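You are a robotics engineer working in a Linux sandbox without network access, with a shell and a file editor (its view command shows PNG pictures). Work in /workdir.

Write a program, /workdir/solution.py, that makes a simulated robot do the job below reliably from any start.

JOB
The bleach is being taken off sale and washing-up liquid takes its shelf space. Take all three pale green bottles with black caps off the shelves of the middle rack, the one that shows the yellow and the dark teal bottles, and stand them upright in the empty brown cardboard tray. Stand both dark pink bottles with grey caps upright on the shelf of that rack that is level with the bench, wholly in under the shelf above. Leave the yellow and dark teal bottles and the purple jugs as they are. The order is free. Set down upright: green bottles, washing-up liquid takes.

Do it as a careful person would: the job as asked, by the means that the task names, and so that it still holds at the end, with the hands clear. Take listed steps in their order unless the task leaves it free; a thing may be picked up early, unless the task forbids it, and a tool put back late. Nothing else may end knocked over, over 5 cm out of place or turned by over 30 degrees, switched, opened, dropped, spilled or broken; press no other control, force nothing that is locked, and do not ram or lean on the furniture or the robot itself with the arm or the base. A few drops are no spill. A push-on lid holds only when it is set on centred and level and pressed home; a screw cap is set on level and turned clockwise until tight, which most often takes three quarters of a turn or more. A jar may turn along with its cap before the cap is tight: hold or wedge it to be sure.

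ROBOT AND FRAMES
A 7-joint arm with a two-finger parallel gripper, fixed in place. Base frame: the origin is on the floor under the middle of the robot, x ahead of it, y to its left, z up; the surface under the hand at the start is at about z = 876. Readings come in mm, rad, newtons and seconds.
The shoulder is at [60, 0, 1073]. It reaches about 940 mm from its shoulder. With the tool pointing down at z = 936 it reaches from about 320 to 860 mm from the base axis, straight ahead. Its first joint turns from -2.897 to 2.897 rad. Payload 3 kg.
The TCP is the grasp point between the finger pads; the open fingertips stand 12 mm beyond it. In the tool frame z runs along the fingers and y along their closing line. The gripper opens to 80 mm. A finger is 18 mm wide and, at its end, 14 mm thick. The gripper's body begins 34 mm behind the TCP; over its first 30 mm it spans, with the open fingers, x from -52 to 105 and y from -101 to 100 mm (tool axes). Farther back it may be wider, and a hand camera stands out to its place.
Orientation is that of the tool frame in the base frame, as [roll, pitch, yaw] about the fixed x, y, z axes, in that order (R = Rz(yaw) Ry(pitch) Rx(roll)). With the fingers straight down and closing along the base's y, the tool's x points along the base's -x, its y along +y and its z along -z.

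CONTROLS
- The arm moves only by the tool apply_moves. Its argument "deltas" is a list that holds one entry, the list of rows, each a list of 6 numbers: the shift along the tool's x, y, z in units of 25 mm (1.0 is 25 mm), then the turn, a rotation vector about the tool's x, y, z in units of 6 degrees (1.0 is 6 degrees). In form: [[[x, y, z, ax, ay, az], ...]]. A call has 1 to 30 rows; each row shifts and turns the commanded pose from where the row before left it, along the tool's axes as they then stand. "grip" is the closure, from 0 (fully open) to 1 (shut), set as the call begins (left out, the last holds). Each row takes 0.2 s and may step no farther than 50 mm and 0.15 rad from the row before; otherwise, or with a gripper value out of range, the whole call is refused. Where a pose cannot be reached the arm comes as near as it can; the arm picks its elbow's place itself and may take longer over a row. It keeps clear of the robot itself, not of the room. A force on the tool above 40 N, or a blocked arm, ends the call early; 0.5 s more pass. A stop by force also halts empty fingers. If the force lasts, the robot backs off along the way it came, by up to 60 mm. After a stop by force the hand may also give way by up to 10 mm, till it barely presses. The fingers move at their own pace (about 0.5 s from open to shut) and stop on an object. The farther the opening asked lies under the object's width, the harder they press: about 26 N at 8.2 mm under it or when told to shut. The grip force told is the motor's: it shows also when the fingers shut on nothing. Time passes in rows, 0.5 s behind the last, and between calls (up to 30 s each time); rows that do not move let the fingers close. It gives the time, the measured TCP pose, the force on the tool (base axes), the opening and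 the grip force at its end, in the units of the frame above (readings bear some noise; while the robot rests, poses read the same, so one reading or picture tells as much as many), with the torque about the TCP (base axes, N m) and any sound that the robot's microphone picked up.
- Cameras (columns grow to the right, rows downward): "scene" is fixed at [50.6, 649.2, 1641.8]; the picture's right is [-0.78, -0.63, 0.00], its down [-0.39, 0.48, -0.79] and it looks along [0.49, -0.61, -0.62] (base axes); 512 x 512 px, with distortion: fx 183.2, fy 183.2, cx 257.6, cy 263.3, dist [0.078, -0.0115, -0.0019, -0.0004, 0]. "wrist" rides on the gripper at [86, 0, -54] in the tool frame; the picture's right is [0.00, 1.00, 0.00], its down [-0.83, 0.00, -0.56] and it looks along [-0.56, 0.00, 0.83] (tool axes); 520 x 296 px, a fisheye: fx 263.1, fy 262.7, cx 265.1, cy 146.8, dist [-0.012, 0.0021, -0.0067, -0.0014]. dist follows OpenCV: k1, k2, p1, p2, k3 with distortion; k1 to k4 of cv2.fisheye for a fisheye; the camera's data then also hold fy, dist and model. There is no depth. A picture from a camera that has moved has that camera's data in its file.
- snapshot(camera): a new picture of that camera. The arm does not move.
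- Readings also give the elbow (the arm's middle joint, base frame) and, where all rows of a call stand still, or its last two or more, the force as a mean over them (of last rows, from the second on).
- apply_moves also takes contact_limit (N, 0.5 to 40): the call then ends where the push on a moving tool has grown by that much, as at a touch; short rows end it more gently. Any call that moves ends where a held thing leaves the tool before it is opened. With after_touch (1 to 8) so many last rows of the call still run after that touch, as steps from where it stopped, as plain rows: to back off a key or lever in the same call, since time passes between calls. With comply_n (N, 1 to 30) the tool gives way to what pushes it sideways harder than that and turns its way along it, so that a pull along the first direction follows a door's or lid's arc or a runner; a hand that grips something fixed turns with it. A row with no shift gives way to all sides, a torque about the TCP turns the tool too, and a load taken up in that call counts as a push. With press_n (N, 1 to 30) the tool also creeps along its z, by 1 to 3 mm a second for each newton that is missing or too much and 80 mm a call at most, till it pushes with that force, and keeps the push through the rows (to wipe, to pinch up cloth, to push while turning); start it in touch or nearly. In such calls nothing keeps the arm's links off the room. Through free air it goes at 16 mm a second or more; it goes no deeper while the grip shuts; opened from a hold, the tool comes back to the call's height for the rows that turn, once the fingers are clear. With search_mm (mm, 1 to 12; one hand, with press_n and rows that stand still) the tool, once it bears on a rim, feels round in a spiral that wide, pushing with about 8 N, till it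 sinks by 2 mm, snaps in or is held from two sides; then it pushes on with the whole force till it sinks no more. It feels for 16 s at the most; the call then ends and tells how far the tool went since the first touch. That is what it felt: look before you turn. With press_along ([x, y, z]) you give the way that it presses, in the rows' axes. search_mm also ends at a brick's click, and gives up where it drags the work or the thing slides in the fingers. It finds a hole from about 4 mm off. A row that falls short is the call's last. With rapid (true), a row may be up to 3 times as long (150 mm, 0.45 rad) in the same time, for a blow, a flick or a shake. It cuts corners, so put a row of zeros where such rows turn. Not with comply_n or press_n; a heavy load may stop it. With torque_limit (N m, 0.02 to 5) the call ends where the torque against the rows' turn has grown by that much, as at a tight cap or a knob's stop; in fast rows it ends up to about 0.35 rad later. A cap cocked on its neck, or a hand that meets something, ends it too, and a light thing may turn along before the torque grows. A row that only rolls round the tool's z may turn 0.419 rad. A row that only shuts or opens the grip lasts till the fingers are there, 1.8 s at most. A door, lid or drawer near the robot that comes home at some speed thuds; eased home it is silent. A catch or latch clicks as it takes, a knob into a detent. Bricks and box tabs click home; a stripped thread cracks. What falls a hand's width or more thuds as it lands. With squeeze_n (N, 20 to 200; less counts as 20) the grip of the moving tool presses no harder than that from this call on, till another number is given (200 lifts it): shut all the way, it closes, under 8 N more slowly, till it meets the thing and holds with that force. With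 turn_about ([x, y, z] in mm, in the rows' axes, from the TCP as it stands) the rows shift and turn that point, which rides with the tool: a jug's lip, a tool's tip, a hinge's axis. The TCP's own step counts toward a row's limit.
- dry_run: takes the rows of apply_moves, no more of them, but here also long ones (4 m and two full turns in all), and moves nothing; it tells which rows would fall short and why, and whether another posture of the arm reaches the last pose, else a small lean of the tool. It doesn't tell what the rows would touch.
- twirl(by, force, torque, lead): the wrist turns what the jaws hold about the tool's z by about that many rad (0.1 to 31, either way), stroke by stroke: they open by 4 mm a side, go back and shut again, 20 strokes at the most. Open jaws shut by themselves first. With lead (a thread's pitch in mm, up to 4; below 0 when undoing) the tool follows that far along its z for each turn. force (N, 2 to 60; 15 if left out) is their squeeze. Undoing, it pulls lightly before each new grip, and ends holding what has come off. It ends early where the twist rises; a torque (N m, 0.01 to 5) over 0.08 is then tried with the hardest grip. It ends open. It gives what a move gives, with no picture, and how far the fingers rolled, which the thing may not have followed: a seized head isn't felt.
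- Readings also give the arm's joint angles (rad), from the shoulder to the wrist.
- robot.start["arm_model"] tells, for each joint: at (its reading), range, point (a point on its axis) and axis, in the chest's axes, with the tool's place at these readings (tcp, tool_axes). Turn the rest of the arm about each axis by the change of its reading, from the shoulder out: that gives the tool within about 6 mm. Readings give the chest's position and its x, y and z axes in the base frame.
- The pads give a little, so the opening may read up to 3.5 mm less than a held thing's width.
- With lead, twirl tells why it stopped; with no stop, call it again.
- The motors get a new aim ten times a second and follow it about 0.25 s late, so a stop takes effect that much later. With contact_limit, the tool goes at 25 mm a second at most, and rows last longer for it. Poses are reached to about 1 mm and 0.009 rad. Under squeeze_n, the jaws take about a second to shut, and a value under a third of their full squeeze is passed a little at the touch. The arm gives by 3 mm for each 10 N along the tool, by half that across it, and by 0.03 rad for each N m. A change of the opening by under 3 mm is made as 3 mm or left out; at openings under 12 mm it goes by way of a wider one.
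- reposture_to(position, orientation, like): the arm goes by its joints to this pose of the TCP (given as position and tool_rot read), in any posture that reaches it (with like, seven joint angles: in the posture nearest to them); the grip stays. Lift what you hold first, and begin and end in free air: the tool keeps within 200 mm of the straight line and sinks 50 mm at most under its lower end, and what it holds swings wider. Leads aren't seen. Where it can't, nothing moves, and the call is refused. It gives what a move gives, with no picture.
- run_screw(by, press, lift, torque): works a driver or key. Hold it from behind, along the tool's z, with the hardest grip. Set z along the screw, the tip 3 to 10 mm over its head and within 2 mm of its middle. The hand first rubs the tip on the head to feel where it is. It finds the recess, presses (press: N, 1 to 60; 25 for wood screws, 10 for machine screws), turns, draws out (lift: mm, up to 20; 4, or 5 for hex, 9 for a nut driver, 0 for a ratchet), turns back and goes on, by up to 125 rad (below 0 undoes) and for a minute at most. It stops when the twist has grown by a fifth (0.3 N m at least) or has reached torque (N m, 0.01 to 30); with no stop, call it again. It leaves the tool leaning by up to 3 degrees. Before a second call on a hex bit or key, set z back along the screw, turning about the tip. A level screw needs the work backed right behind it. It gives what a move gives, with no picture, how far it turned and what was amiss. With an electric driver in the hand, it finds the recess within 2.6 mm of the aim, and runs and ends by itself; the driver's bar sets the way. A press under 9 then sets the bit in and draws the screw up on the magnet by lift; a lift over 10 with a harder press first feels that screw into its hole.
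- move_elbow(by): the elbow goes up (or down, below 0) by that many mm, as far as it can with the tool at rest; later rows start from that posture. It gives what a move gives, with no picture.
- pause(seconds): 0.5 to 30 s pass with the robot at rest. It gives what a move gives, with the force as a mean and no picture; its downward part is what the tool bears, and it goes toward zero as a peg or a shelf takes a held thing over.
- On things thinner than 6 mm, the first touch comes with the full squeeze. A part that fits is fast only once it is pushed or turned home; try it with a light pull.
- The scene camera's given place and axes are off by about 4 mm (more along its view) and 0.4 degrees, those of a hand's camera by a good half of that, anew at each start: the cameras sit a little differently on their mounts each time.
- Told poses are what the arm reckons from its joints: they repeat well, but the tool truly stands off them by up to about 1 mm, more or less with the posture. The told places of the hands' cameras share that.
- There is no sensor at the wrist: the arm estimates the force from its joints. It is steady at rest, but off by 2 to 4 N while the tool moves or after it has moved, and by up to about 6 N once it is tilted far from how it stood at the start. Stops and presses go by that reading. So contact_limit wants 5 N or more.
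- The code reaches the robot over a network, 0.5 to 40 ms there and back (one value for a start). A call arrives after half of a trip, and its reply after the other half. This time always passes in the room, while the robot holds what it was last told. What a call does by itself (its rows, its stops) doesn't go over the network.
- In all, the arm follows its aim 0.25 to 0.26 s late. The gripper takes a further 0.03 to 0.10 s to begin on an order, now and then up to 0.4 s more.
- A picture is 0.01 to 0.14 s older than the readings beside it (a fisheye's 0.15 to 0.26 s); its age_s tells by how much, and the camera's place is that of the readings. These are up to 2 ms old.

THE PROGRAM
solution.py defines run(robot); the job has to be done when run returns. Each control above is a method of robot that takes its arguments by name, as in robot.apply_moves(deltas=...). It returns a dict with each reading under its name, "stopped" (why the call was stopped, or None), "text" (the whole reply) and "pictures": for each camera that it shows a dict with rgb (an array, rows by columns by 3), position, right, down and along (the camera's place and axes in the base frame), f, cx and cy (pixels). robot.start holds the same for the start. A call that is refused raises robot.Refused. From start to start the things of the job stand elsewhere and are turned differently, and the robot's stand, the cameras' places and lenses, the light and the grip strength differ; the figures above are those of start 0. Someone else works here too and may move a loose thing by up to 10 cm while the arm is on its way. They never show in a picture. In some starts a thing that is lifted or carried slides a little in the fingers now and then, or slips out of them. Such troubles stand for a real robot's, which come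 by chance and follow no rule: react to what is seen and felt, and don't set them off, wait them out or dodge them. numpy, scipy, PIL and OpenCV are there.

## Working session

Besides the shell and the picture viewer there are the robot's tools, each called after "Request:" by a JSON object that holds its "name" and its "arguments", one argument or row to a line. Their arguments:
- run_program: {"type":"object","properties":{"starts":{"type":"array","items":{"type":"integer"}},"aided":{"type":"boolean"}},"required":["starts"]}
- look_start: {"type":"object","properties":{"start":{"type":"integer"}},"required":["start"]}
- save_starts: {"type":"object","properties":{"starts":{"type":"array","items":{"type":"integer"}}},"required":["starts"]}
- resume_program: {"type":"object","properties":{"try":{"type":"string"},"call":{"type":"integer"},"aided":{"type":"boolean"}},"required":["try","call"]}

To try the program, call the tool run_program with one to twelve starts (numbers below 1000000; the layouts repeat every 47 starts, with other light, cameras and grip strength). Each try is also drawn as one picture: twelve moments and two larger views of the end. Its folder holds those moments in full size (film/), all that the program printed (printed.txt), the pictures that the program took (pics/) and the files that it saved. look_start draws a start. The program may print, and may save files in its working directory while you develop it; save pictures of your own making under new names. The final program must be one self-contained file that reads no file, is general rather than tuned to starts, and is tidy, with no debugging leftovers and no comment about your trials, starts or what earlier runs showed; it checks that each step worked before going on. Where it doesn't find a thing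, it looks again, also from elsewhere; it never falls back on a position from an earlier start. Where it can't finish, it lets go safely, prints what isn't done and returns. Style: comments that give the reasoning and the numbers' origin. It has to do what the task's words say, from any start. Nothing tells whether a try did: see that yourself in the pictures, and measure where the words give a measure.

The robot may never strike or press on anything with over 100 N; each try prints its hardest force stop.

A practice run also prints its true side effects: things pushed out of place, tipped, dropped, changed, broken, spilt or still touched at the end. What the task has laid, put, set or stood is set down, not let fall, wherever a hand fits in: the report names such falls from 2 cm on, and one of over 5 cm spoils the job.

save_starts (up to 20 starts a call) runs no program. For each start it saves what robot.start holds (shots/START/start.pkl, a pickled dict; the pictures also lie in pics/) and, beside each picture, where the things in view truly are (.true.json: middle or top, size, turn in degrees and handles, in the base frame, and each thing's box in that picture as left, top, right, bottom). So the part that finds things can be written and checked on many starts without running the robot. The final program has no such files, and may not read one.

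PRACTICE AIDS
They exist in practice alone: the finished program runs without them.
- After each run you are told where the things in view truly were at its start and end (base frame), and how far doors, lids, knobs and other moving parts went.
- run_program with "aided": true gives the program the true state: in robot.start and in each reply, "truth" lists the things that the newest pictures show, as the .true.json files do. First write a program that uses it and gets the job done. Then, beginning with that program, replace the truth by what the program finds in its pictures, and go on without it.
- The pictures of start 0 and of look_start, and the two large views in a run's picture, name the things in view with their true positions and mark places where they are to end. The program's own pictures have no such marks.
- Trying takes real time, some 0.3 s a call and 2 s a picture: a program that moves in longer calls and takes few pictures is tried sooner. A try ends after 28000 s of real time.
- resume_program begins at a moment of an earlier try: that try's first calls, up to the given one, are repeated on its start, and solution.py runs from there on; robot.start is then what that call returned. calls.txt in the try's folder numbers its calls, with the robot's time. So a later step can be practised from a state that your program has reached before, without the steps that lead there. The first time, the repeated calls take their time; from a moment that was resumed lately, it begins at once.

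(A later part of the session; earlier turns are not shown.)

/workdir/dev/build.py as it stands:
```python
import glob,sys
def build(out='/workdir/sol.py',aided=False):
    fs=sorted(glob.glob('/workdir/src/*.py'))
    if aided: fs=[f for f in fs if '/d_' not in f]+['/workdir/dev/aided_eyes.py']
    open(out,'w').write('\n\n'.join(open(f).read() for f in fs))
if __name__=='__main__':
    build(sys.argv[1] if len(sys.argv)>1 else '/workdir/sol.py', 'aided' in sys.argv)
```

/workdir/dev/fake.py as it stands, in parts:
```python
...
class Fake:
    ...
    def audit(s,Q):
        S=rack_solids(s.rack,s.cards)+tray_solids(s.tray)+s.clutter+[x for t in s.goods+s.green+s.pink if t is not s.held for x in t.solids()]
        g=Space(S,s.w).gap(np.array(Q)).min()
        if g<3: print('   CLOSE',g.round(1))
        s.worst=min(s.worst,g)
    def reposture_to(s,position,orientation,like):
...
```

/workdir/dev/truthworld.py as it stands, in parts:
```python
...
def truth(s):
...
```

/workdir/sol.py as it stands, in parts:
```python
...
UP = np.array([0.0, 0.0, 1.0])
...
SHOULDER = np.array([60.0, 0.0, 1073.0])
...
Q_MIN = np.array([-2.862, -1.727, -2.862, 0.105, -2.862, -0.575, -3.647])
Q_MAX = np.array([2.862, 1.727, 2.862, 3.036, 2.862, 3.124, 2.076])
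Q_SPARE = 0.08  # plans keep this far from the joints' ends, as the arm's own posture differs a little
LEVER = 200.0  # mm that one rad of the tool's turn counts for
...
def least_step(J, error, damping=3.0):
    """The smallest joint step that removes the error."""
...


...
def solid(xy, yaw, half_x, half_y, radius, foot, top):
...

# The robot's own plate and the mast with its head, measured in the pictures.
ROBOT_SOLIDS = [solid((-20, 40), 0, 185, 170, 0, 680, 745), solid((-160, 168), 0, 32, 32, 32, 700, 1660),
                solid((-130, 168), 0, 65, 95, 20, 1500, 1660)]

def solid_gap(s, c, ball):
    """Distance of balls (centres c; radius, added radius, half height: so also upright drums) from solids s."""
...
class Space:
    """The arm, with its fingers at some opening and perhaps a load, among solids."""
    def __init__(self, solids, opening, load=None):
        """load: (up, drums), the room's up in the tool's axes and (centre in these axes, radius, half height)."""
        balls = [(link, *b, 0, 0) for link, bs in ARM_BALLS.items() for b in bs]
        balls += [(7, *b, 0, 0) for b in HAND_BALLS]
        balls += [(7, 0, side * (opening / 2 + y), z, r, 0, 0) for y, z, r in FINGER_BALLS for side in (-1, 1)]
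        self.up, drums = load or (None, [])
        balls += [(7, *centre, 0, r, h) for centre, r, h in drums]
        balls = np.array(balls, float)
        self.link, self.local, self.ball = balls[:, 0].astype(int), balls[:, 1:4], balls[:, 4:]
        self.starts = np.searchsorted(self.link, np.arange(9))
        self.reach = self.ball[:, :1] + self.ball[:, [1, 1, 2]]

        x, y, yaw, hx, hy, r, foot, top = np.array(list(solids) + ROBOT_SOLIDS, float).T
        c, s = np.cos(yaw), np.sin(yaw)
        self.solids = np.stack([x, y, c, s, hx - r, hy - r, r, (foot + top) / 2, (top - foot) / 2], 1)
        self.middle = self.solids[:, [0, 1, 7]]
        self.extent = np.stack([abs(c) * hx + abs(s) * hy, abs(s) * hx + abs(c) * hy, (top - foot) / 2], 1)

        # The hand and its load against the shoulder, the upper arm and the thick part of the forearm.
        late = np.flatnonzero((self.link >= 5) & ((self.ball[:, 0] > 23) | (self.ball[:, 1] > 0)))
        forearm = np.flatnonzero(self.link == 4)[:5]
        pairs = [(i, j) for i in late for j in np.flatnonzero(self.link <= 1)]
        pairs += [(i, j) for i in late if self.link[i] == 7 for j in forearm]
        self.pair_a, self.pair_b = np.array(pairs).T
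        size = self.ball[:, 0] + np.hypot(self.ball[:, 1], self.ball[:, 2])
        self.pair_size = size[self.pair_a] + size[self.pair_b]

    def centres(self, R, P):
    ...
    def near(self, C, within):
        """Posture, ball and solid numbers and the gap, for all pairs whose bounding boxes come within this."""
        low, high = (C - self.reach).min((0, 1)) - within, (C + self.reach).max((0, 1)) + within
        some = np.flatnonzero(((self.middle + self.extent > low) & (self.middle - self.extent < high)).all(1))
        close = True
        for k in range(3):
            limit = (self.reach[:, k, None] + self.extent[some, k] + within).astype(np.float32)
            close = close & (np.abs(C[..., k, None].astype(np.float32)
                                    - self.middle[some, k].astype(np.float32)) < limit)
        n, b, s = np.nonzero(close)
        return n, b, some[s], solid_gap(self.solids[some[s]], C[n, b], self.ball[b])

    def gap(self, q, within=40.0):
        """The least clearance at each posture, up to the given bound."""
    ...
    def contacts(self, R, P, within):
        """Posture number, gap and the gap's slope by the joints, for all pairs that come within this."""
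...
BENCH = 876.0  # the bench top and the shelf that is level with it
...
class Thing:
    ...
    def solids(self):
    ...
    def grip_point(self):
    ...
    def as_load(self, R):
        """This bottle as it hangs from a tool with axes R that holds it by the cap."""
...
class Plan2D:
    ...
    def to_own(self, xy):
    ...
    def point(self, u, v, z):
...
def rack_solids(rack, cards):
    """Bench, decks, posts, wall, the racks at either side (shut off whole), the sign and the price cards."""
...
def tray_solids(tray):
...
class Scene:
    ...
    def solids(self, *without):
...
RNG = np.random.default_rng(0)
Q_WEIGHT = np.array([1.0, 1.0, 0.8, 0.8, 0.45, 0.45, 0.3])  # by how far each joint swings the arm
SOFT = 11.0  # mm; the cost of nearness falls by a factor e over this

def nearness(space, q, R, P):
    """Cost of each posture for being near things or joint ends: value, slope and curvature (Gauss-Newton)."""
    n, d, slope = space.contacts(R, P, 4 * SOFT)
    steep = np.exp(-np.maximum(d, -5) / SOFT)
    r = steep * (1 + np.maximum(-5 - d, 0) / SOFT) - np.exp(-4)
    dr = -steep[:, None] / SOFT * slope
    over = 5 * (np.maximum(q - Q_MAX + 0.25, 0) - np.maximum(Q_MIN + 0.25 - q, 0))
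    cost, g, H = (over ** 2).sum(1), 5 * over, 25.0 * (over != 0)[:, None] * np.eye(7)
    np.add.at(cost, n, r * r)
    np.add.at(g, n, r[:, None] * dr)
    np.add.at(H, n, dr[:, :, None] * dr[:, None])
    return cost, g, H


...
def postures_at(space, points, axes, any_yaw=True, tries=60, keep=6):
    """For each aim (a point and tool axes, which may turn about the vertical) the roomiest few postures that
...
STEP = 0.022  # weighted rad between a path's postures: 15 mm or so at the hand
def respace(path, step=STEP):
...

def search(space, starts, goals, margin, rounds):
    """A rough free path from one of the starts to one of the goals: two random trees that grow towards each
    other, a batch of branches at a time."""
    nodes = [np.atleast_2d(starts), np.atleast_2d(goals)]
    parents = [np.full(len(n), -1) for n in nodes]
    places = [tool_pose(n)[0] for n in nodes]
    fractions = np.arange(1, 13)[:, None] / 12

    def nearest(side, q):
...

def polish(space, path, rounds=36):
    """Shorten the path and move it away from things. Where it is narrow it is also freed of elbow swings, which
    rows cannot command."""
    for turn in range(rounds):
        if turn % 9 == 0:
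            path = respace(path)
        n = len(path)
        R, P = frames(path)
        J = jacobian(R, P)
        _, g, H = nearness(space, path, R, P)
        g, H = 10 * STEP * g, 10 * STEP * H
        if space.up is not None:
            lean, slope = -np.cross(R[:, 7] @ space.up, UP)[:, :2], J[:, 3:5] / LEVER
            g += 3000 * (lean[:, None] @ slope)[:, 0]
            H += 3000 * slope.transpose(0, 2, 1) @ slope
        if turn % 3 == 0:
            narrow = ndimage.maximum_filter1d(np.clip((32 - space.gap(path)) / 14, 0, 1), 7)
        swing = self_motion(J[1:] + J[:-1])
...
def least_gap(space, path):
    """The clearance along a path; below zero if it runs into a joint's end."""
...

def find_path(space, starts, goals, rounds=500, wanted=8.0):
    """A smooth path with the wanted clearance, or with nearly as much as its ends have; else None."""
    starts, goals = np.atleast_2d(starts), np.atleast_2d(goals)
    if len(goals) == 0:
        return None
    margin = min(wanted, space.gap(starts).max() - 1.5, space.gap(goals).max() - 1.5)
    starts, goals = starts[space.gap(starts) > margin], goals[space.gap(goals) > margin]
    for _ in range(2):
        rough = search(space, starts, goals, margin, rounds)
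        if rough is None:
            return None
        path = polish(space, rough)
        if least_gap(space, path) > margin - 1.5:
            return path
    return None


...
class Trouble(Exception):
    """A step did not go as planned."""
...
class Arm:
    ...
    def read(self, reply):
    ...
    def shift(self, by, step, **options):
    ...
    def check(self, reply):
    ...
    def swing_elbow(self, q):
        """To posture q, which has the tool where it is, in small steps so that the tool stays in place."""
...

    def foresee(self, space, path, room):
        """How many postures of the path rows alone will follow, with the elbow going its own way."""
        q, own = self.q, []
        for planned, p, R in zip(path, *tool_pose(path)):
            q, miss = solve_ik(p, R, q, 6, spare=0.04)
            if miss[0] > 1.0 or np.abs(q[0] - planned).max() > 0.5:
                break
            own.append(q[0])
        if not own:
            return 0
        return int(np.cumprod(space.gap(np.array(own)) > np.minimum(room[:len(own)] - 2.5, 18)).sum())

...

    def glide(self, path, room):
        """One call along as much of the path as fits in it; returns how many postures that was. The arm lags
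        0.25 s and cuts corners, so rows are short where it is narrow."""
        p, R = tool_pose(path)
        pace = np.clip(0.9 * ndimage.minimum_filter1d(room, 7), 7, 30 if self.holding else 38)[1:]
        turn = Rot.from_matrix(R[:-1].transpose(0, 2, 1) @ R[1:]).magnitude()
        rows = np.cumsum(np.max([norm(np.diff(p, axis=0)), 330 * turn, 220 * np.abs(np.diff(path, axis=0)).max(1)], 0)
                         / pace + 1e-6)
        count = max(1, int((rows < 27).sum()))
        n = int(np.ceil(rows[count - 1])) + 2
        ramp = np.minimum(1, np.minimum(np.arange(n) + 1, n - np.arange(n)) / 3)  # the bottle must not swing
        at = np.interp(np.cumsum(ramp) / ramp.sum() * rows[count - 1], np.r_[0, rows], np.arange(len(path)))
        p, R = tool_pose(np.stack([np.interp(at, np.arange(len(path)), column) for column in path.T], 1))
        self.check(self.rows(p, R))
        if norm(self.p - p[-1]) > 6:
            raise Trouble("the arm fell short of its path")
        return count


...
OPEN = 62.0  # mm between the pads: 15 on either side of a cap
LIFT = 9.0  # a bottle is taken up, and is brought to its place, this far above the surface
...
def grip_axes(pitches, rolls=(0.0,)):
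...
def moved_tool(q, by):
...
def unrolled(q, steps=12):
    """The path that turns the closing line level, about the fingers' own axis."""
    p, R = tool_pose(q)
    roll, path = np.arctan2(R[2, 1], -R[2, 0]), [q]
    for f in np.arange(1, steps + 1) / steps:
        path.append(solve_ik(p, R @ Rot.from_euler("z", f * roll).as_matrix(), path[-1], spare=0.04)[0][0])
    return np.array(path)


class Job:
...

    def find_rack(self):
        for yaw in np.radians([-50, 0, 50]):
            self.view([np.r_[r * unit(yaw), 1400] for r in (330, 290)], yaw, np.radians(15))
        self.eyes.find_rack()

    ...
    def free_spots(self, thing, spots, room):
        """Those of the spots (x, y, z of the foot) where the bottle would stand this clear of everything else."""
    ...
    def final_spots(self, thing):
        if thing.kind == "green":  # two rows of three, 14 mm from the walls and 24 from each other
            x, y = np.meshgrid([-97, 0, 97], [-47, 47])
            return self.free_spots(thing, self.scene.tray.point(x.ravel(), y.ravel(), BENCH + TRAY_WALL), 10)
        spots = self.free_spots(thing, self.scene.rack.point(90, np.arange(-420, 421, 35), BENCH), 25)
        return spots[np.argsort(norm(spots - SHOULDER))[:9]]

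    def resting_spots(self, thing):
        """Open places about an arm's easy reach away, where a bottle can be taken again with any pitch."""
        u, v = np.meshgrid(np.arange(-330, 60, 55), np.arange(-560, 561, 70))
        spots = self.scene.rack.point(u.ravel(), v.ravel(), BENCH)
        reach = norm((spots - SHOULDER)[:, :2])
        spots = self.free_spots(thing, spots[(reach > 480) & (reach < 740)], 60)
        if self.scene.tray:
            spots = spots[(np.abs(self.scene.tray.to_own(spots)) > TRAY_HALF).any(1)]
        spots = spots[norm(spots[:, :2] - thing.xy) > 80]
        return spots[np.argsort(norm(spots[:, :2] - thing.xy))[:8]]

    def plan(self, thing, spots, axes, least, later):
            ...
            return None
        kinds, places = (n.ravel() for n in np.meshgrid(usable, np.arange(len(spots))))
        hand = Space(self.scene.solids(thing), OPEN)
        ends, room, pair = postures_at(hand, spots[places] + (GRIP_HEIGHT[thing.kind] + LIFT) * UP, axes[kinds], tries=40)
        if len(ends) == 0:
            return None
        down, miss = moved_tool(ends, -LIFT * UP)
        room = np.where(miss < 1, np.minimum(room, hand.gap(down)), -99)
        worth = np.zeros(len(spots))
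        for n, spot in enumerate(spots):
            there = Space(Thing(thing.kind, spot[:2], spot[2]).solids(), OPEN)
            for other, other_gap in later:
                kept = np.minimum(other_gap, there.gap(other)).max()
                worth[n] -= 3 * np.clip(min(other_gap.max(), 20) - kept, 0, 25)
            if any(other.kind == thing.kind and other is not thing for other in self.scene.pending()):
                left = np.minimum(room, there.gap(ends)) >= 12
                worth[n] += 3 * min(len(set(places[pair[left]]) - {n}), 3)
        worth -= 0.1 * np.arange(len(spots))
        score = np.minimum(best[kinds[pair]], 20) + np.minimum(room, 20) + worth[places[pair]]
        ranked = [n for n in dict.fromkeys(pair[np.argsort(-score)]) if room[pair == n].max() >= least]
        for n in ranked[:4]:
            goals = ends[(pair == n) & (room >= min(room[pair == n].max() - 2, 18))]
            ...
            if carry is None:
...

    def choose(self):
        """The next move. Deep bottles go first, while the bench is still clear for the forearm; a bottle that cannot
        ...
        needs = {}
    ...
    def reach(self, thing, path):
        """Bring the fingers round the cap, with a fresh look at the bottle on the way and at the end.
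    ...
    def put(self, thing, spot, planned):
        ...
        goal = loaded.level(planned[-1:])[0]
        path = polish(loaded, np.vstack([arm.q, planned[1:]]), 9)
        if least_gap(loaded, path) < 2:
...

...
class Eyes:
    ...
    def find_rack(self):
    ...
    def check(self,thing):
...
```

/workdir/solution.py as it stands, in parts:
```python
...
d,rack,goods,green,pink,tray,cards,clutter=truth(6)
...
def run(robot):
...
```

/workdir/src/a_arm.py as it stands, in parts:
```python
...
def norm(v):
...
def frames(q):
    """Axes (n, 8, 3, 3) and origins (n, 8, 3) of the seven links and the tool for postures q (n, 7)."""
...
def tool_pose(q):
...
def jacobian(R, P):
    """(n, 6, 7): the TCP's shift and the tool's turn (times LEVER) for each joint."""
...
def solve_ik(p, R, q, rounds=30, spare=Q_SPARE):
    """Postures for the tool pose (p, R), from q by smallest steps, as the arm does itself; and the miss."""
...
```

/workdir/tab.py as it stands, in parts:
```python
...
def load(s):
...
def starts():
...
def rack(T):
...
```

```bash
cd /workdir && export OMP_NUM_THREADS=1 && python3 - <<'E'
s=open('dev/fake.py').read()
s=s.replace("""        if g<3: print('   CLOSE',g.round(1))
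""","""        if g<3:
            sp=Space(S,s.w); n,b,k,d=sp.near(sp.centres(*frames(np.array(Q))),10); i=d.argmin() if len(d) else None
            print('   CLOSE',g.round(1),i is not None and (sp.link[b[i]],sp.local[b[i]],s.rack.to_own(sp.solids[k[i]][:2]).round(),sp.solids[k[i]][4:].round(),d[i].round(1)))
""")
open('dev/fake.py','w').write(s)
E
cat > /tmp/dbg.py <<'E'
import sys; sys.path[:0]=['/workdir/dev','/workdir']
from fake import *
np.set_printoptions(precision=2,suppress=True,linewidth=150)
old=Arm.follow
def follow(self,space,path):
    try: old(self,space,path)
    except Trouble:
        path=respace(path,STEP/2); i=np.argmin(norm(path-self.q)); print(i,len(path),self.q); print(path[max(0,i-1):i+4]); print(space.gap(path[max(0,i-1):i+4]))
        print(np.linalg.svd(jacobian(*frames(self.q))[0])[1])
        print(solve_ik(*tool_pose(path[i+1]),self.q,6,spare=.04))
        raise
Arm.follow=follow
sol.Eyes.note=lambda *a:None; sol.pickle=type('P',(),{'dump':staticmethod(lambda *a:None)})
import os
f=Fake(int(sys.argv[1])); os.chdir('/tmp'); run(f)
E
python3 /tmp/dbg.py 3 2>&1 | grep -v '^ *[~^]*$' | head -20; python3 dev/fake.py 6
```

```text
53 263 [ 0.96 -0.35 -0.44  1.27 -0.22  2.21  1.69]
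[[ 0.92 -0.34 -0.39  1.27 -0.21  2.21  1.68]
 [ 0.91 -0.34 -0.4   1.27 -0.21  2.21  1.68]
 [ 0.9  -0.34 -0.41  1.27 -0.21  2.21  1.68]
 [ 0.89 -0.34 -0.42  1.27 -0.21  2.21  1.68]
 [ 0.88 -0.34 -0.43  1.27 -0.21  2.21  1.67]]
[-1.53 -1.16 -0.77 -0.39 -0.01]
[728.54 562.27 344.89 198.79 168.24  74.12]
(array([[ 0.96, -0.35, -0.44,  1.27, -0.22,  2.21,  1.69]]), array([0.04]))
Traceback (most recent call last):
  File "/tmp/dbg.py", line 15, in <module>
    f=Fake(int(sys.argv[1])); os.chdir('/tmp'); run(f)
  File "/workdir/sol.py", line 915, in run
    Job(robot).work()
  File "/workdir/sol.py", line 890, in work
    self.find_rack()
  File "/workdir/sol.py", line 710, in find_rack
    self.view([np.r_[r * unit(yaw), 1400] for r in (330, 290)], yaw, np.radians(15))
  File "/workdir/sol.py", line 703, in view
    if self.go(q):
== start 6
plan green [222. -12.] 876.0 up [-0.98  0.   -0.17] gaps 35.0 40.0 to [-260.  112.] worth 9.0 rank 0
plan green [ 201. -220.] 876.0 up [-0.89 -0.36 -0.28] gaps 5.0 37.0 to [   0. -350.] worth 9.0 rank 0
   CLOSE 1.7 (np.int64(7), array([ 0., 39.,  3.]), array([ 201., -220.]), array([   0.,    0.,   30., 1040.,    8.]), np.float64(1.7))
   CLOSE -11.9 (np.int64(7), array([ 0., 39.,  3.]), array([   0., -350.]), array([   0.,    0.,   30., 1039.,    8.]), np.float64(-11.9))
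plan green [   0. -350.] 876.0 up [-0.8  0.  -0.6] gaps 24.0 40.0 to [-224.   22.] worth 9.0 rank 0
   CLOSE -10.3 (np.int64(7), array([ 0., 39.,  3.]), array([   0., -350.]), array([   0.,    0.,   30., 1039.,    8.]), np.float64(-10.3))
plan green [ 168. -203.] 1250.0 up [-0.98  0.   -0.17] gaps 32.0 40.0 to [-187.  -68.] worth 0.0 rank 0
plan pink [-164.  412.] 876.0 up [-0.87  0.   -0.48] gaps 40.0 21.0 to [90.  0.] worth 9.0 rank 0
plan pink [-317. -452.] 876.0 up [-1.    0.   -0.07] gaps 40.0 30.0 to [  90. -315.] worth 0.0 rank 0
pending []
== done 6 sim 302 s calls 95 swings 31 worst -11.9 cpu 37
```

```bash
cd /workdir && export OMP_NUM_THREADS=1 && python3 - <<'E'
s=open('src/f_job.py').read()
s=s.replace('Rot.from_euler("z", f * roll)','Rot.from_euler("z", -f * roll)')
s=s.replace("u, v = np.meshgrid(np.arange(-330, 60, 55), np.arange(-560, 561, 70))","u, v = np.meshgrid([-330, -260, -190, -120, -60, 60], np.arange(-560, 561, 70))")
s=s.replace("""        worth = np.zeros(len(spots))
""","""        for i in np.flatnonzero((np.abs(axes[kinds[pair], 2, 1]) > 0.05) & (room > least)):
            room[i] = min(room[i], least_gap(hand, unrolled(ends[i])))
        worth = np.zeros(len(spots))
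""")
s=s.replace("""    def find_rack(self):
""","""    def find_rack(self):
        if self.arm.p[2] < 1280:  # clear of whatever stands on the bench
            self.arm.check(self.arm.shift((1280 - self.arm.p[2]) * UP, 30))
""")
open('src/f_job.py','w').write(s)
s=open('src/e_hand.py').read()
old=s[s.index("    def foresee"):s.index("    def glide")]
s=s.replace(old,'''    def foresee(self, space, path, least):
        """How many postures of the path rows alone will follow with this clearance, the elbow going its own way."""
        q, own = self.q, []
        for planned, p, R in zip(path, *tool_pose(path)):
            q, miss = solve_ik(p, R, q, 6, spare=0.04)
            if miss[0] > 1.0 or np.abs(q[0] - planned).max() > 0.6:
                break
            own.append(q[0])
        return int(np.cumprod(space.gap(np.reshape(own, (-1, 7))) > least[:len(own)]).sum())

    def follow(self, space, path):
        """Drive along a path: by rows as far as they keep to it, then the elbow is put right where there is room."""
        path = respace(path, STEP / 2)
        room = space.gap(path)
        at, swung = 0, False
        while at < len(path) - 1:
            end = at + self.foresee(space, path[at + 1:], np.minimum(room[at + 1:] - 2.5, 18))
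            if end == at and swung:  # a swing leaves the elbow a few mm off; the links' balls allow for that
                end = at + self.foresee(space, path[at + 1:at + 9], np.minimum(room[at + 1:] - 7, 5))
                if end == at:
                    raise Trouble("the arm cannot keep to its path")
            elif end < len(path) - 1:
                roomy = at + np.flatnonzero(room[at:end + 1] >= min(room[at:end + 1].max(), 20))
                if not swung and (end == at or (roomy[0] == at and np.abs(self.q - path[at]).max() > 0.08)):
                    self.swing_elbow(path[at])
                    swung = True
                    continue
                end = roomy[-1] if roomy[-1] > at else end
            at, swung = at + self.glide(path[at:end + 1], room[at:end + 1]), False

''')
open('src/e_hand.py','w').write(s)
E
python3 dev/build.py sol.py aided; (python3 dev/fake.py 0 1 2 3 4 5 7 8 9 10 11 12 13 14 15 16 17 18 > /tmp/a.txt 2>&1 &  python3 dev/fake.py 19 20 21 23 24 25 26 27 28 29 30 31 32 33 34 35 36 > /tmp/b.txt 2>&1; wait); grep -v '^plan' /tmp/a.txt /tmp/b.txt -h | grep -v '== start' | cut -c1-200
```

```text
Still running in the background as job /tmp/bash_jobs.1000/fbf0bef8e93b (pid 2242).
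```

```bash
grep -v '^plan' /tmp/a.txt /tmp/b.txt -h | grep -v '== start' | cut -c1-200
```

```text
pending []
== done 0 sim 327 s calls 101 swings 32 worst 3.2 cpu 30
   CLOSE 2.2 (np.int64(7), array([ 0., 39.,  3.]), array([-243.,  112.]), array([   0.,    0.,   16., 1075.,   11.]), np.float64(2.2))
pending []
== done 1 sim 328 s calls 97 swings 51 worst 2.2 cpu 20
pending []
== done 2 sim 262 s calls 81 swings 27 worst 7.9 cpu 100
pending []
== done 3 sim 335 s calls 93 swings 47 worst 4.6 cpu 19
pending []
== done 4 sim 321 s calls 94 swings 38 worst 4.0 cpu 18
pending []
== done 5 sim 311 s calls 90 swings 39 worst 4.0 cpu 37
pending []
== done 7 sim 261 s calls 84 swings 33 worst 7.0 cpu 14
pending [('green', array([ 209., -487.]))]
== done 8 sim 216 s calls 67 swings 19 worst 6.0 cpu 123
pending []
== done 9 sim 249 s calls 79 swings 30 worst 4.0 cpu 15
pending []
== done 10 sim 264 s calls 86 swings 37 worst 3.5 cpu 24
pending [('green', array([ 217., -350.]))]
== done 11 sim 248 s calls 72 swings 35 worst 4.0 cpu 205
pending [('green', array([ 225., -254.]))]
== done 12 sim 267 s calls 67 swings 12 worst 6.0 cpu 121
pending []
== done 13 sim 294 s calls 89 swings 41 worst 4.0 cpu 20
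pending []
== done 14 sim 342 s calls 97 swings 46 worst 6.0 cpu 20
   CLOSE -13.6 (np.int64(4), array([  0.,  90., -75.]), array([-641.,  196.]), array([  45.,   75.,   20., 1580.,   80.]), np.float64(-13.6))
   CLOSE -12.9 (np.int64(4), array([  0.,  90., -75.]), array([-641.,  196.]), array([  45.,   75.,   20., 1580.,   80.]), np.float64(-12.9))
pending [('green', array([ 232., -164.])), ('green', array([203.,   8.])), ('green', array([  55., -170.])), ('pink', array([ -96., -516.])), ('pink', array([-264.,  323.]))]
== done 15 sim 84 s calls 18 swings 9 worst -13.6 cpu 94
pending []
== done 16 sim 276 s calls 87 swings 37 worst 6.0 cpu 15
   CLOSE -37.9 (np.int64(4), array([ 0., 82.,  0.]), array([-641.,  146.]), array([  45.,   75.,   20., 1580.,   80.]), np.float64(-37.9))
   CLOSE -36.8 (np.int64(4), array([ 0., 82.,  0.]), array([-641.,  146.]), array([  45.,   75.,   20., 1580.,   80.]), np.float64(-36.8))
pending [('green', array([ 189., -180.]))]
== done 19 sim 276 s calls 80 swings 28 worst -37.9 cpu 28
   CLOSE -33.6 (np.int64(4), array([ 0., 82.,  0.]), array([-590.,   46.]), array([  45.,   75.,   20., 1580.,   80.]), np.float64(-33.6))
   CLOSE -32.7 (np.int64(4), array([ 0., 82.,  0.]), array([-590.,   46.]), array([  45.,   75.,   20., 1580.,   80.]), np.float64(-32.7))
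pending [('green', array([ 128., -431.])), ('green', array([ 277., -133.])), ('green', array([ 70., -30.])), ('pink', array([-304., -584.])), ('pink', array([-141.,  260.]))]
== done 20 sim 101 s calls 23 swings 12 worst -33.6 cpu 152
pending [('green', array([60.,  0.])), ('pink', array([-105., -357.])), ('pink', array([-280.,  453.]))]
== done 21 sim 240 s calls 55 swings 13 worst 4.0 cpu 98
pending []
== done 23 sim 320 s calls 82 swings 11 worst 4.0 cpu 96
pending []
== done 24 sim 268 s calls 85 swings 32 worst 6.0 cpu 21
pending []
== done 25 sim 295 s calls 87 swings 36 worst 4.0 cpu 18
pending [('green', array([ 164., -163.])), ('pink', array([-200., -433.])), ('pink', array([-37., 204.]))]
== done 26 sim 156 s calls 46 swings 19 worst 9.2 cpu 78
pending [('green', array([ 303., -412.]))]
== done 27 sim 270 s calls 75 swings 39 worst 4.0 cpu 18
pending [('green', array([ 328., -427.]))]
== done 28 sim 265 s calls 80 swings 39 worst 6.0 cpu 13
pending []
== done 29 sim 251 s calls 79 swings 18 worst 6.0 cpu 16
   CLOSE 1.8 (np.int64(7), array([ 0., 39.,  3.]), array([ 190., -214.]), array([   0.,    0.,   30., 1040.,    8.]), np.float64(1.8))
pending []
== done 30 sim 366 s calls 105 swings 51 worst 1.8 cpu 25
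TROUBLE no way to the bottle's place
MOVED look pink [671. 103.] [397.99827416  78.03072082]
MOVED look pink [ 217. -279.] [ 305.31418854 -245.28534672]
MOVED look pink [ 305. -245.] [ 217. -279.]
MOVED look pink [ 217. -279.] [ -18.08506821 -338.07395646]
pending [('pink', array([-341., -466.])), ('pink', array([-341.,  122.]))]
== done 31 sim 228 s calls 70 swings 27 worst 4.0 cpu 13
pending []
== done 32 sim 298 s calls 80 swings 10 worst 6.0 cpu 19
   CLOSE -22.4 (np.int64(4), array([   0.,   82., -115.]), array([-641.,  196.]), array([  45.,   75.,   20., 1580.,   80.]), np.float64(-22.4))
   CLOSE -22.2 (np.int64(4), array([   0.,   82., -115.]), array([-641.,  196.]), array([  45.,   75.,   20., 1580.,   80.]), np.float64(-22.2))
pending []
== done 33 sim 337 s calls 102 swings 42 worst -22.4 cpu 28
pending []
== done 34 sim 282 s calls 87 swings 34 worst 4.0 cpu 20
pending []
== done 35 sim 292 s calls 79 swings 12 worst 5.4 cpu 19
   CLOSE -4.9 (np.int64(7), array([ 0., 39.,  3.]), array([ 202., -161.]), array([   0.,    0.,   30., 1040.,    8.]), np.float64(-4.9))
pending []
== done 36 sim 427 s calls 123 swings 64 worst -4.9 cpu 159
```

```bash
cd /workdir; cat /tmp/a.txt /tmp/b.txt | awk '/== start (2|8|11|12|21|23|26|31|36|17|18)$/,/== done/' | cut -c1-150; export OMP_NUM_THREADS=1; python3 - <<'E'
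import sys; sys.path[:0]=['/workdir/dev','/workdir']
from truthworld import *
for s in tab.starts():
    d,T=tab.load(s); q=np.array(d['joint angles']); sp=Space([],80); C=sp.centres(*frames(q))[0]
    g=solid_gap(sp.solids[-1],C,sp.ball); i=g.argmin()
    if g[i]<25: print(s,g[i].round(),sp.link[i],C[i].round(),sp.ball[i,0])
E
```

```text
== start 2
plan green [243. -71.] 876.0 up [-0.96  0.   -0.28] gaps 12.0 40.0 to [-206.   50.] worth 9.0 rank 1
plan green [  86. -136.] 1250.0 up [-0.87  0.   -0.48] gaps 20.0 28.0 to [-111.   29.] worth 9.0 rank 0
plan pink [-69. 261.] 876.0 up [-0.93  0.   -0.37] gaps 40.0 22.0 to [ 90. -35.] worth 9.0 rank 0
plan pink [-124. -389.] 876.0 up [-0.93  0.   -0.37] gaps 40.0 12.0 to [90. 70.] worth -0.0 rank 0
plan green [ 240. -472.] 876.0 up [-0.98  0.   -0.17] gaps 20.0 40.0 to [-320.  -22.] worth -0.0 rank 3
pending []
== done 2 sim 262 s calls 81 swings 27 worst 7.9 cpu 100
== start 8
plan green [ 253. -106.] 876.0 up [-0.98  0.   -0.17] gaps 30.0 40.0 to [-182.  -51.] worth 9.0 rank 0
plan green [ 61. -43.] 1250.0 up [-0.87  0.   -0.48] gaps 31.0 40.0 to [-135.   34.] worth 9.0 rank 0
plan pink [-305.  453.] 876.0 up [-1.    0.   -0.07] gaps 40.0 21.0 to [ 90. -35.] worth 9.0 rank 0
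plan pink [-332. -582.] 876.0 up [-0.93  0.   -0.37] gaps 40.0 24.0 to [90. 70.] worth -0.0 rank 0
pending [('green', array([ 209., -487.]))]
== done 8 sim 216 s calls 67 swings 19 worst 6.0 cpu 123
== start 11
plan green [205. -43.] 876.0 up [-1.    0.   -0.07] gaps 23.0 40.0 to [-151.  -46.] worth 9.0 rank 1
plan green [ 38. -89.] 1250.0 up [-0.8  0.  -0.6] gaps 30.0 40.0 to [-99.  36.] worth 9.0 rank 0
plan pink [-364.  343.] 876.0 up [-0.93  0.   -0.37] gaps 40.0 28.0 to [90. 35.] worth 8.0 rank 1
plan pink [-187. -202.] 876.0 up [-1.    0.   -0.07] gaps 40.0 27.0 to [  90. -420.] worth -46.0 rank 0
pending [('green', array([ 217., -350.]))]
== done 11 sim 248 s calls 72 swings 35 worst 4.0 cpu 205
== start 12
plan green [278. -60.] 876.0 up [-0.98  0.   -0.17] gaps 16.0 16.0 to [-72.  22.] worth 9.0 rank 0
plan green [152.  70.] 1250.0 up [-0.98  0.   -0.17] gaps 16.0 16.0 to [-286.   -8.] worth 9.0 rank 0
plan pink [-308.  328.] 876.0 up [-1.    0.   -0.07] gaps 16.0 16.0 to [  90. -315.] worth 9.0 rank 0
plan pink [-288. -456.] 876.0 up [-0.87  0.   -0.48] gaps 16.0 16.0 to [90. 70.] worth -0.0 rank 0
pending [('green', array([ 225., -254.]))]
== done 12 sim 267 s calls 67 swings 12 worst 6.0 cpu 121
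== start 17
plan green [ 111. -221.] 1250.0 up [-0.96  0.   -0.28] gaps 27.0 40.0 to [-108.   33.] worth 9.0 rank 0
plan pink [-96. 322.] 876.0 up [-0.87  0.   -0.48] gaps 40.0 21.0 to [90.  0.] worth 9.0 rank 0
plan pink [-300. -492.] 876.0 up [-1.    0.   -0.07] gaps 40.0 31.0 to [  90. -315.] worth 0.0 rank 0
pending [('green', array([ 180., -179.])), ('green', array([182., 183.]))]
== done 17 sim 196 s calls 58 swings 28 worst 6.0 cpu 28
== start 21
plan green [213.  66.] 876.0 up [-0.96  0.   -0.28] gaps 16.0 16.0 to [-249.  -88.] worth 9.0 rank 0
plan green [ 198. -341.] 876.0 up [-0.96  0.   -0.28] gaps 14.0 16.0 to [-155.   82.] worth 9.0 rank 1
plan green [252. -22.] 1250.0 up [-0.98 -0.21 -0.07] gaps 15.0 16.0 to [60.  0.] worth 0.0 rank 0
pending [('green', array([60.,  0.])), ('pink', array([-105., -357.])), ('pink', array([-280.,  453.]))]
== done 21 sim 240 s calls 55 swings 13 worst 4.0 cpu 98
== start 23
plan green [190. 138.] 876.0 up [-0.96  0.   -0.28] gaps 16.0 16.0 to [-228.   90.] worth 9.0 rank 0
plan green [112. -56.] 1250.0 up [-0.93  0.   -0.37] gaps 16.0 16.0 to [-221.   -6.] worth 9.0 rank 0
plan pink [-225.  417.] 876.0 up [-0.93  0.   -0.37] gaps 16.0 16.0 to [ 90. -35.] worth 9.0 rank 1
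plan pink [-197. -414.] 876.0 up [-0.93  0.   -0.37] gaps 16.0 16.0 to [90. 70.] worth -0.0 rank 0
plan green [ 319. -310.] 876.0 up [-1.    0.   -0.07] gaps 16.0 16.0 to [-134.   97.] worth -0.0 rank 3
pending []
== done 23 sim 320 s calls 82 swings 11 worst 4.0 cpu 96
== start 26
plan green [  96. -320.] 876.0 up [-0.98  0.   -0.17] gaps 22.0 40.0 to [-319.  -12.] worth 9.0 rank 0
plan green [ 53. -25.] 876.0 up [-0.8  0.  -0.6] gaps 29.0 40.0 to [-305. -108.] worth 9.0 rank 0
pending [('green', array([ 164., -163.])), ('pink', array([-200., -433.])), ('pink', array([-37., 204.]))]
== done 26 sim 156 s calls 46 swings 19 worst 9.2 cpu 78
== start 31
plan green [239.  48.] 876.0 up [-1.    0.   -0.07] gaps 31.0 34.0 to [-351.  160.] worth 9.0 rank 0
plan green [ 143. -434.] 876.0 up [-0.98  0.   -0.17] gaps 26.0 34.0 to [-362.   67.] worth 9.0 rank 0
plan green [ 42. -64.] 1250.0 up [-0.8  0.  -0.6] gaps 27.0 34.0 to [-266.   55.] worth 0.0 rank 0
plan pink [-166.  333.] 876.0 up [-0.93  0.   -0.37] gaps 34.0 26.0 to [ 90. -35.] worth 9.0 rank 0
TROUBLE no way to the bottle's place
MOVED look pink [671. 103.] [397.99827416  78.03072082]
MOVED look pink [ 217. -279.] [ 305.31418854 -245.28534672]
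MOVED look pink [ 305. -245.] [ 217. -279.]
MOVED look pink [ 217. -279.] [ -18.08506821 -338.07395646]
pending [('pink', array([-341., -466.])), ('pink', array([-341.,  122.]))]
== done 31 sim 228 s calls 70 swings 27 worst 4.0 cpu 13
== start 36
plan green [ 202. -161.] 876.0 up [-0.82 -0.51 -0.28] gaps 16.0 40.0 to [60.  0.] worth 9.0 rank 0
   CLOSE -4.9 (np.int64(7), array([ 0., 39.,  3.]), array([ 202., -161.]), array([   0.,    0.,   30., 1040.,    8.]), np.float64(-4.9))
plan green [60. -0.] 876.0 up [-0.8  0.  -0.6] gaps 25.0 40.0 to [-188.  -38.] worth 9.0 rank 0
plan green [183.  -8.] 1250.0 up [-0.98  0.   -0.17] gaps 24.0 40.0 to [-221.   54.] worth 9.0 rank 0
plan pink [-168.  434.] 876.0 up [-0.93  0.   -0.37] gaps 40.0 24.0 to [ 90. -35.] worth 9.0 rank 0
plan pink [-207. -497.] 876.0 up [-0.93  0.   -0.37] gaps 40.0 23.0 to [90. 70.] worth -0.0 rank 0
plan green [ 298. -279.] 876.0 up [-0.98  0.   -0.17] gaps 38.0 23.0 to [  60. -350.] worth 0.0 rank 0
plan green [  60. -350.] 876.0 up [-0.96  0.   -0.28] gaps 22.0 40.0 to [-254.  145.] worth 0.0 rank 0
pending []
== done 36 sim 427 s calls 123 swings 64 worst -4.9 cpu 159
6 20.0 3 [  -3.   26. 1507.] 66.0
15 -14.0 4 [ -38.  192. 1629.] 41.0
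18 -3.0 4 [ -27.  190. 1628.] 41.0
19 -38.0 4 [ -50.  244. 1668.] 55.0
20 -34.0 4 [ -45.  247. 1668.] 55.0
```

```bash
cd /workdir && export OMP_NUM_THREADS=1 && python3 - <<'E'
s=open('src/b_world.py').read()
s=s.replace("solid((-160, 168), 0, 32, 32, 32, 700, 1660),\n                solid((-130, 168), 0, 65, 95, 20, 1500, 1660)]","solid((-160, 168), 0, 32, 32, 32, 700, 1600),\n                solid((-140, 168), 0, 45, 98, 20, 1515, 1620)]")
s=s.replace("""        self.reach = self.ball[:, :1] + self.ball[:, [1, 1, 2]]
""","""        self.reach = self.ball[:, :1] + self.ball[:, [1, 1, 2]]
        self.reach[(self.link == 0) & (self.local[:, 2] < -100)] = -1e4  # the arm's foot meets nothing new
""")
s=s.replace("low, high = (C - self.reach).min((0, 1)) - within, (C + self.reach).max((0, 1)) + within","low, high = (C - self.reach).min((0, 1)) - within, (C + self.reach).max((0, 1)) + within")
open('src/b_world.py','w').write(s)
s=open('src/c_plan.py').read()
old=s[s.index("def search("):s.index("def polish(")]
s=s.replace(old,'''def slide(space, q, targets, twists, margin, steps=12):
    """Branches from the postures q. Each heads for its target or, where it has a twist, shifts and turns the tool
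    by it, and slides along whatever is in its way. Returns their postures and how many of each are free."""
    trail, count, alive = [], np.zeros(len(q), int), np.ones(len(q), bool)
    by_tool = norm(twists) > 0
    stiff = np.diag(Q_WEIGHT ** 2)
    for turn in range(steps + 1):
        R, P = frames(q)
        J = jacobian(R, P)
        n, d, slope = space.contacts(R, P, margin + 25)
        if turn:
            alive[n[d < margin]] = False
            alive &= norm((q - last) * Q_WEIGHT) > 0.1 * STEP
            count += alive
            trail.append(q)
        if turn == steps or not alive.any():
            break
        want = np.where(by_tool[:, None], least_step(J, twists, 20.0), targets - q)
        want *= np.minimum(1, 1.4 * STEP / (norm(want * Q_WEIGHT) + 1e-9))[:, None]
        H, g = np.tile(stiff, (len(q), 1, 1)), want @ stiff
        if space.up is not None:
            lean, tip = np.cross(R[:, 7] @ space.up, UP)[:, :2], J[:, 3:5] / LEVER
            H, g = H + 300 * tip.transpose(0, 2, 1) @ tip, g + 300 * (lean[:, None] @ tip)[:, 0]
        step, held, stuck = want, np.zeros(len(n), bool), np.zeros(q.shape, bool)
        for _ in range(3):
            new = ~held & (d + (slope * step[n]).sum(1) < margin + 2)
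            np.add.at(H, n[new], 1e-3 * slope[new, :, None] * slope[new, None])
            np.add.at(g, n[new], 1e-3 * slope[new] * np.minimum(margin + 2.5 - d[new, None], 3))
            held |= new
            stuck |= (q + step < Q_MIN + Q_SPARE) | (q + step > Q_MAX - Q_SPARE)
            step = np.linalg.solve(H + 1e3 * stuck[:, None] * np.eye(7), g[..., None])[..., 0]
        step *= np.minimum(1, 1.5 * STEP / (norm(step * Q_WEIGHT) + 1e-9))[:, None]
        last, q = q, np.clip(q + step, Q_MIN + Q_SPARE / 2, Q_MAX - Q_SPARE / 2)
    return np.stack(trail, 1), count


def search(space, starts, goals, margin, rounds):
    """A rough free path from one of the starts to one of the goals: two random trees that grow towards each
    other, a batch of branches at a time."""
    nodes = [starts, goals]
    ways = [[q[None] for q in ends] for ends in nodes]  # the path from its root to each node
    places = [tool_pose(ends)[0] for ends in nodes]

    def nearest(side, q):
        a, b = nodes[side] * Q_WEIGHT, q * Q_WEIGHT
        square = (a * a).sum(1) - 2 * b @ a.T + (b * b).sum(1)[:, None]
        return square.argmin(1), square.min(1)

    for turn in range(rounds):
        side = turn % 2
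        own, other = nodes[side], nodes[1 - side]
        # Some branches head for the other tree, some for anywhere ...
        lures = np.unique(np.r_[RNG.integers(len(other), size=30), np.arange(len(other))[-20:]])
        lures = lures[np.argsort(nearest(side, other[lures])[1])]
        lures = np.r_[lures[:3], RNG.choice(lures, 4)]
        anywhere = np.vstack([RNG.uniform(Q_MIN, Q_MAX, (3, 7)), RNG.choice(other, 4) + RNG.normal(0, 0.6, (4, 7))])
        targets = np.vstack([other[lures], anywhere])
        # ... and some shift and turn the hand from the tree's lonely ends, which is what gets out of narrows.
        picks = RNG.integers(len(own), size=40)
        picks = picks[np.argsort((norm(places[side][picks, None] - places[side]) < 60).sum(1))[:10]]
        twists = np.vstack([np.zeros((len(targets), 6)), RNG.normal(0, 1, (10, 6)) * [70, 70, 25, 10, 10, 35]])
        roots = np.r_[nearest(side, targets)[0], picks]
        trails, count = slide(space, own[roots], np.vstack([targets, own[picks]]), twists, margin)
        for k in np.flatnonzero(count):
            way = np.vstack([ways[side][roots[k]], trails[k, :count[k]]])
            if k < len(lures) and norm((way[-1] - targets[k]) * Q_WEIGHT) < 0.6 * STEP:
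                path = np.vstack([way, ways[1 - side][lures[k]][::-1]])
                return path[::-1] if side else path
            ways[side].append(way)
        nodes[side] = np.array([way[-1] for way in ways[side]])
        places[side] = tool_pose(nodes[side])[0]
    return None


''')
old=s[s.index("def find_path("):]
s=s.replace(old,'''def find_path(space, starts, goals, rounds=150, wanted=8.0):
    """A smooth path with the wanted clearance if there is one, else with half of it; else None. Its ends may have
    less, but it gets no closer than they are."""
    starts, goals = np.atleast_2d(starts), np.atleast_2d(goals)
    if len(starts) == 0 or len(goals) == 0:
        return None
    if len(starts) == len(goals) == 1 and norm((starts - goals) * Q_WEIGHT) < STEP:
        return np.vstack([starts, goals])
    tight = min(space.gap(starts).max(), space.gap(goals).max()) - 1
    if tight < -3:
        return None
    for margin in (wanted, wanted / 2):
        margin = min(margin, tight)
        rough = search(space, starts[space.gap(starts) > margin], goals[space.gap(goals) > margin], margin, rounds)
        if rough is not None:
            path = polish(space, rough)
            if least_gap(space, path) > margin - 1.5:
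                return path
    return None
''')
open('src/c_plan.py','w').write(s)
E
python3 dev/build.py sol.py aided; cat > dev/t_p2.py <<'E'
from truthworld import *
import time,sol
np.set_printoptions(precision=2,suppress=True,linewidth=150)
for s,gi in [map(int,a.split(':')) for a in sys.argv[1:]]:
    d,rack,goods,green,pink,tray,cards,clutter=truth(s)
    green.sort(key=lambda g:(g.z,rack.to_own(g.xy)[1])); g=green[gi]
    for label,oth in(('all',green+pink),('nopink',green)):
      base=rack_solids(rack,cards)+tray_solids(tray)+clutter+[x for t in goods+oth if t is not g for x in t.solids()]
      for pitch in (4,10,16):
        ax=grip_axes([np.radians(pitch)])
        sp=Space(base,62); q,gap,_=postures_at(sp,g.grip_point()+9*UP,ax,keep=10)
        if not len(q) or gap.max()<4: print(s,label,pitch,'nograsp'); continue
        ld=Space(base,31,g.as_load(ax[0]))
        e,room,_=postures_at(sp,tray.point(*[a.ravel() for a in np.meshgrid([-97,0,97],[-47,47])],880+207),ax)
        t0=time.time(); p=find_path(ld,q[gap>min(gap.max()-2,8)],e[room>12]); t1=time.time()
        a=find_path(Space(base+g.solids(),62),np.array(d['joint angles']),moved_tool(p[:1] if p is not None else q[gap.argmax()][None],-9*UP)[0])
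        print(s,label,rack.to_own(g.xy).round(),pitch,'gap %.0f'%gap.max(),len(q),'ends',(room>12).sum(),'carry',p is not None and (len(p),least_gap(ld,p).round(1)),'%.1f'%(t1-t0),'app',a is not None and len(a),'%.1f'%(time.time()-t1),flush=True)
E
python3 dev/t_p2.py 8:0 11:0 12:0 > /tmp/a.txt & python3 dev/t_p2.py 2:0 23:0 26:2 36:0 17:1 > /tmp/b.txt; wait; cat /tmp/a.txt /tmp/b.txt
```

```text
8 all [ 209. -487.] 4 gap 18 7 ends 36 carry (184, np.float64(9.0)) 1.7 app 181 1.0
8 all [ 209. -487.] 10 gap 22 8 ends 36 carry (108, np.float64(9.0)) 1.4 app 147 1.2
8 all [ 209. -487.] 16 gap 16 5 ends 36 carry (90, np.float64(8.9)) 0.6 app 223 1.7
8 nopink [ 209. -487.] 4 gap 18 8 ends 36 carry (123, np.float64(9.0)) 0.7 app 169 1.3
8 nopink [ 209. -487.] 10 gap 22 7 ends 36 carry (109, np.float64(9.0)) 1.0 app 147 0.9
8 nopink [ 209. -487.] 16 gap 16 5 ends 36 carry (114, np.float64(9.0)) 0.8 app 130 1.1
11 all [ 217. -350.] 4 gap 13 1 ends 36 carry (152, np.float64(9.0)) 0.8 app 173 0.9
11 all [ 217. -350.] 10 gap 10 4 ends 36 carry (89, np.float64(9.0)) 0.6 app 150 0.6
11 all [ 217. -350.] 16 gap 16 3 ends 36 carry (134, np.float64(9.0)) 2.2 app 138 0.9
11 nopink [ 217. -350.] 4 gap 13 1 ends 36 carry (72, np.float64(9.0)) 0.4 app 185 1.0
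11 nopink [ 217. -350.] 10 gap 13 3 ends 36 carry (201, np.float64(9.0)) 1.3 app 140 1.0
11 nopink [ 217. -350.] 16 gap 16 2 ends 36 carry (104, np.float64(9.0)) 1.0 app 137 0.8
12 all [ 225. -254.] 4 gap 5 1 ends 36 carry (80, np.float64(3.4)) 0.7 app 184 1.7
12 all [ 225. -254.] 10 gap 9 2 ends 36 carry (89, np.float64(7.0)) 0.9 app 184 1.7
12 all [ 225. -254.] 16 gap 16 7 ends 36 carry False 7.3 app 211 1.7
12 nopink [ 225. -254.] 4 gap 10 6 ends 36 carry (85, np.float64(9.0)) 0.7 app 153 0.6
12 nopink [ 225. -254.] 10 gap 13 4 ends 36 carry False 1.9 app 202 1.6
12 nopink [ 225. -254.] 16 gap 16 7 ends 36 carry False 6.9 app 203 1.8
2 all [ 240. -472.] 4 gap 19 4 ends 36 carry False 7.7 app 160 1.6
2 all [ 240. -472.] 10 gap 22 3 ends 36 carry False 6.3 app 162 0.9
2 all [ 240. -472.] 16 gap 16 6 ends 36 carry (260, np.float64(7.0)) 2.7 app 154 1.1
2 nopink [ 240. -472.] 4 gap 19 5 ends 36 carry False 1.8 app 175 0.8
2 nopink [ 240. -472.] 10 gap 22 10 ends 36 carry (157, np.float64(7.6)) 1.8 app 166 0.8
2 nopink [ 240. -472.] 16 gap 16 8 ends 36 carry (89, np.float64(4.5)) 1.1 app 172 0.9
23 all 4 nograsp
23 all [ 319. -310.] 10 gap 14 3 ends 36 carry False 6.6 app 155 0.8
23 all [ 319. -310.] 16 gap 16 5 ends 36 carry (244, np.float64(7.4)) 7.2 app 133 0.7
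23 nopink [ 319. -310.] 4 gap 28 3 ends 36 carry (100, np.float64(9.0)) 0.8 app 174 1.0
23 nopink [ 319. -310.] 10 gap 33 5 ends 36 carry (174, np.float64(8.1)) 1.6 app 199 1.2
23 nopink [ 319. -310.] 16 gap 16 4 ends 36 carry (110, np.float64(2.6)) 4.2 app 195 1.4
26 all [ 164. -163.] 4 gap 40 10 ends 36 carry (95, np.float64(9.0)) 0.4 app 104 0.4
26 all [ 164. -163.] 10 gap 40 10 ends 36 carry (105, np.float64(9.0)) 0.5 app 129 0.5
26 all [ 164. -163.] 16 gap 27 10 ends 36 carry (79, np.float64(9.0)) 0.4 app 67 0.2
26 nopink [ 164. -163.] 4 gap 40 9 ends 36 carry (98, np.float64(9.0)) 0.5 app 84 0.3
26 nopink [ 164. -163.] 10 gap 40 10 ends 36 carry (83, np.float64(9.0)) 0.5 app 97 0.3
26 nopink [ 164. -163.] 16 gap 27 10 ends 36 carry (82, np.float64(9.0)) 0.4 app 66 0.3
36 all [ 298. -279.] 4 gap 21 4 ends 36 carry (233, np.float64(9.0)) 5.5 app 171 1.1
36 all [ 298. -279.] 10 gap 21 4 ends 36 carry (219, np.float64(9.0)) 1.7 app 148 1.1
36 all [ 298. -279.] 16 gap 16 4 ends 36 carry (185, np.float64(9.0)) 1.6 app 136 1.2
36 nopink [ 298. -279.] 4 gap 21 4 ends 36 carry (166, np.float64(9.0)) 1.2 app 211 0.9
36 nopink [ 298. -279.] 10 gap 22 5 ends 36 carry (250, np.float64(9.0)) 2.6 app 155 0.9
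36 nopink [ 298. -279.] 16 gap 16 5 ends 36 carry (191, np.float64(9.0)) 1.9 app 138 0.7
17 all 4 nograsp
17 all 10 nograsp
17 all 16 nograsp
17 nopink 4 nograsp
17 nopink 10 nograsp
17 nopink 16 nograsp
```

```bash
cd /workdir && export OMP_NUM_THREADS=1 && python3 - <<'E'
s=open('src/c_plan.py').read()
s=s.replace('''def nearness(space, q, R, P):
    """Cost of each posture for being near things or joint ends: value, slope and curvature (Gauss-Newton)."""''','''def nearness(space, q, R, P, margin=-np.inf):
    """Cost of each posture for being near things (steeply so within margin) or joint ends: value, slope and
    curvature (Gauss-Newton)."""''')
s=s.replace("""- np.exp(-4)
    dr = -steep[:, None] / SOFT * slope
""","""- np.exp(-4) + 0.5 * np.maximum(margin - d, 0)
    dr = -(steep / SOFT + 0.5 * (d < margin))[:, None] * slope
""")
s=s.replace("def polish(space, path, rounds=36):","def polish(space, path, margin, rounds=36):")
s=s.replace("_, g, H = nearness(space, path, R, P)","_, g, H = nearness(space, path, R, P, margin)")
s=s.replace("path = polish(space, rough)","path = polish(space, rough, margin)")
open('src/c_plan.py','w').write(s)
s=open('src/f_job.py').read()
s=s.replace("path = polish(loaded, np.vstack([arm.q, planned[1:]]), 9)","path = polish(loaded, np.vstack([arm.q, planned[1:]]), 4, 9)")
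old=s[s.index("        ranked = [n for"):s.index("    def choose(")]
s=s.replace(old,'''        score[room < least] = -np.inf
        # Each pitch is tried with its best end postures, then with any; a short carry counts for more than room.
        found = []
        for slack in (4, 15):
            for k in sorted(usable, key=lambda k: -score[kinds[pair] == k].max(initial=-np.inf)):
                fit = (kinds[pair] == k) & (score > score.max() - slack) & (score > -np.inf)
                starts = q[(aim == k) & (gap >= max(least, min(best[k], 20) - slack))]
                loaded = Space(self.scene.solids(thing), 31, thing.as_load(axes[k]))
                carry = find_path(loaded, moved_tool(starts, LIFT * UP)[0], ends[fit], 80) if fit.any() else None
                if carry is not None:
                    end = norm(ends - carry[-1]).argmin()
                    found.append((len(carry) / 5 - score[end] - 2 * min(least_gap(loaded, carry), 8), end, carry))
                    if len(carry) < 90:
                        break
            if found and min(len(f[2]) for f in found) < 130:
                break
        for _, end, carry in sorted(found, key=lambda f: f[0]):
            approach = find_path(Space(self.scene.solids(), OPEN), self.arm.q, moved_tool(carry[:1], -LIFT * UP)[0])
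            if approach is not None:
                n = pair[end]
                print("plan", thing.kind, self.scene.rack.to_own(thing.xy).round(), thing.z, "up", axes[kinds[n]][2].round(2), "gaps", best[kinds[n]].round(), room[end].round(), "to", self.scene.rack.to_own(spots[places[n]]).round(), "worth", worth[places[n]].round(), "len", len(approach), len(carry), len(found))
                return thing, approach, spots[places[n]], carry
        return None

''')
s=s.replace("""        worth -= 0.1 * np.arange(len(spots))
""","""        room[worth[places[pair]] < -2 * (20 - least)] = -99
""")
s=s.replace("""spots = self.free_spots(thing, self.scene.rack.point(90, np.arange(-420, 421, 35), BENCH), 25)
        return spots[np.argsort(norm(spots - SHOULDER))[:9]]""","""u, v = np.meshgrid([85, 180], np.arange(-425, 426, 25))
        spots = self.free_spots(thing, self.scene.rack.point(u.ravel(), v.ravel(), BENCH), 22)
        chosen = []
        for spot in spots[np.argsort(norm(spots - SHOULDER))]:
            if all(norm(spot - other) > 45 for other in chosen):
                chosen.append(spot)
        return np.reshape(chosen[:12], (-1, 3))""")
open('src/f_job.py','w').write(s)
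E
python3 dev/build.py sol.py aided; cp sol.py solution.py; python3 dev/fake.py 26 31 3| cut -c1-150
```

```text
Still running in the background as job /tmp/bash_jobs.1000/954e2ec35800 (pid 2426).
```

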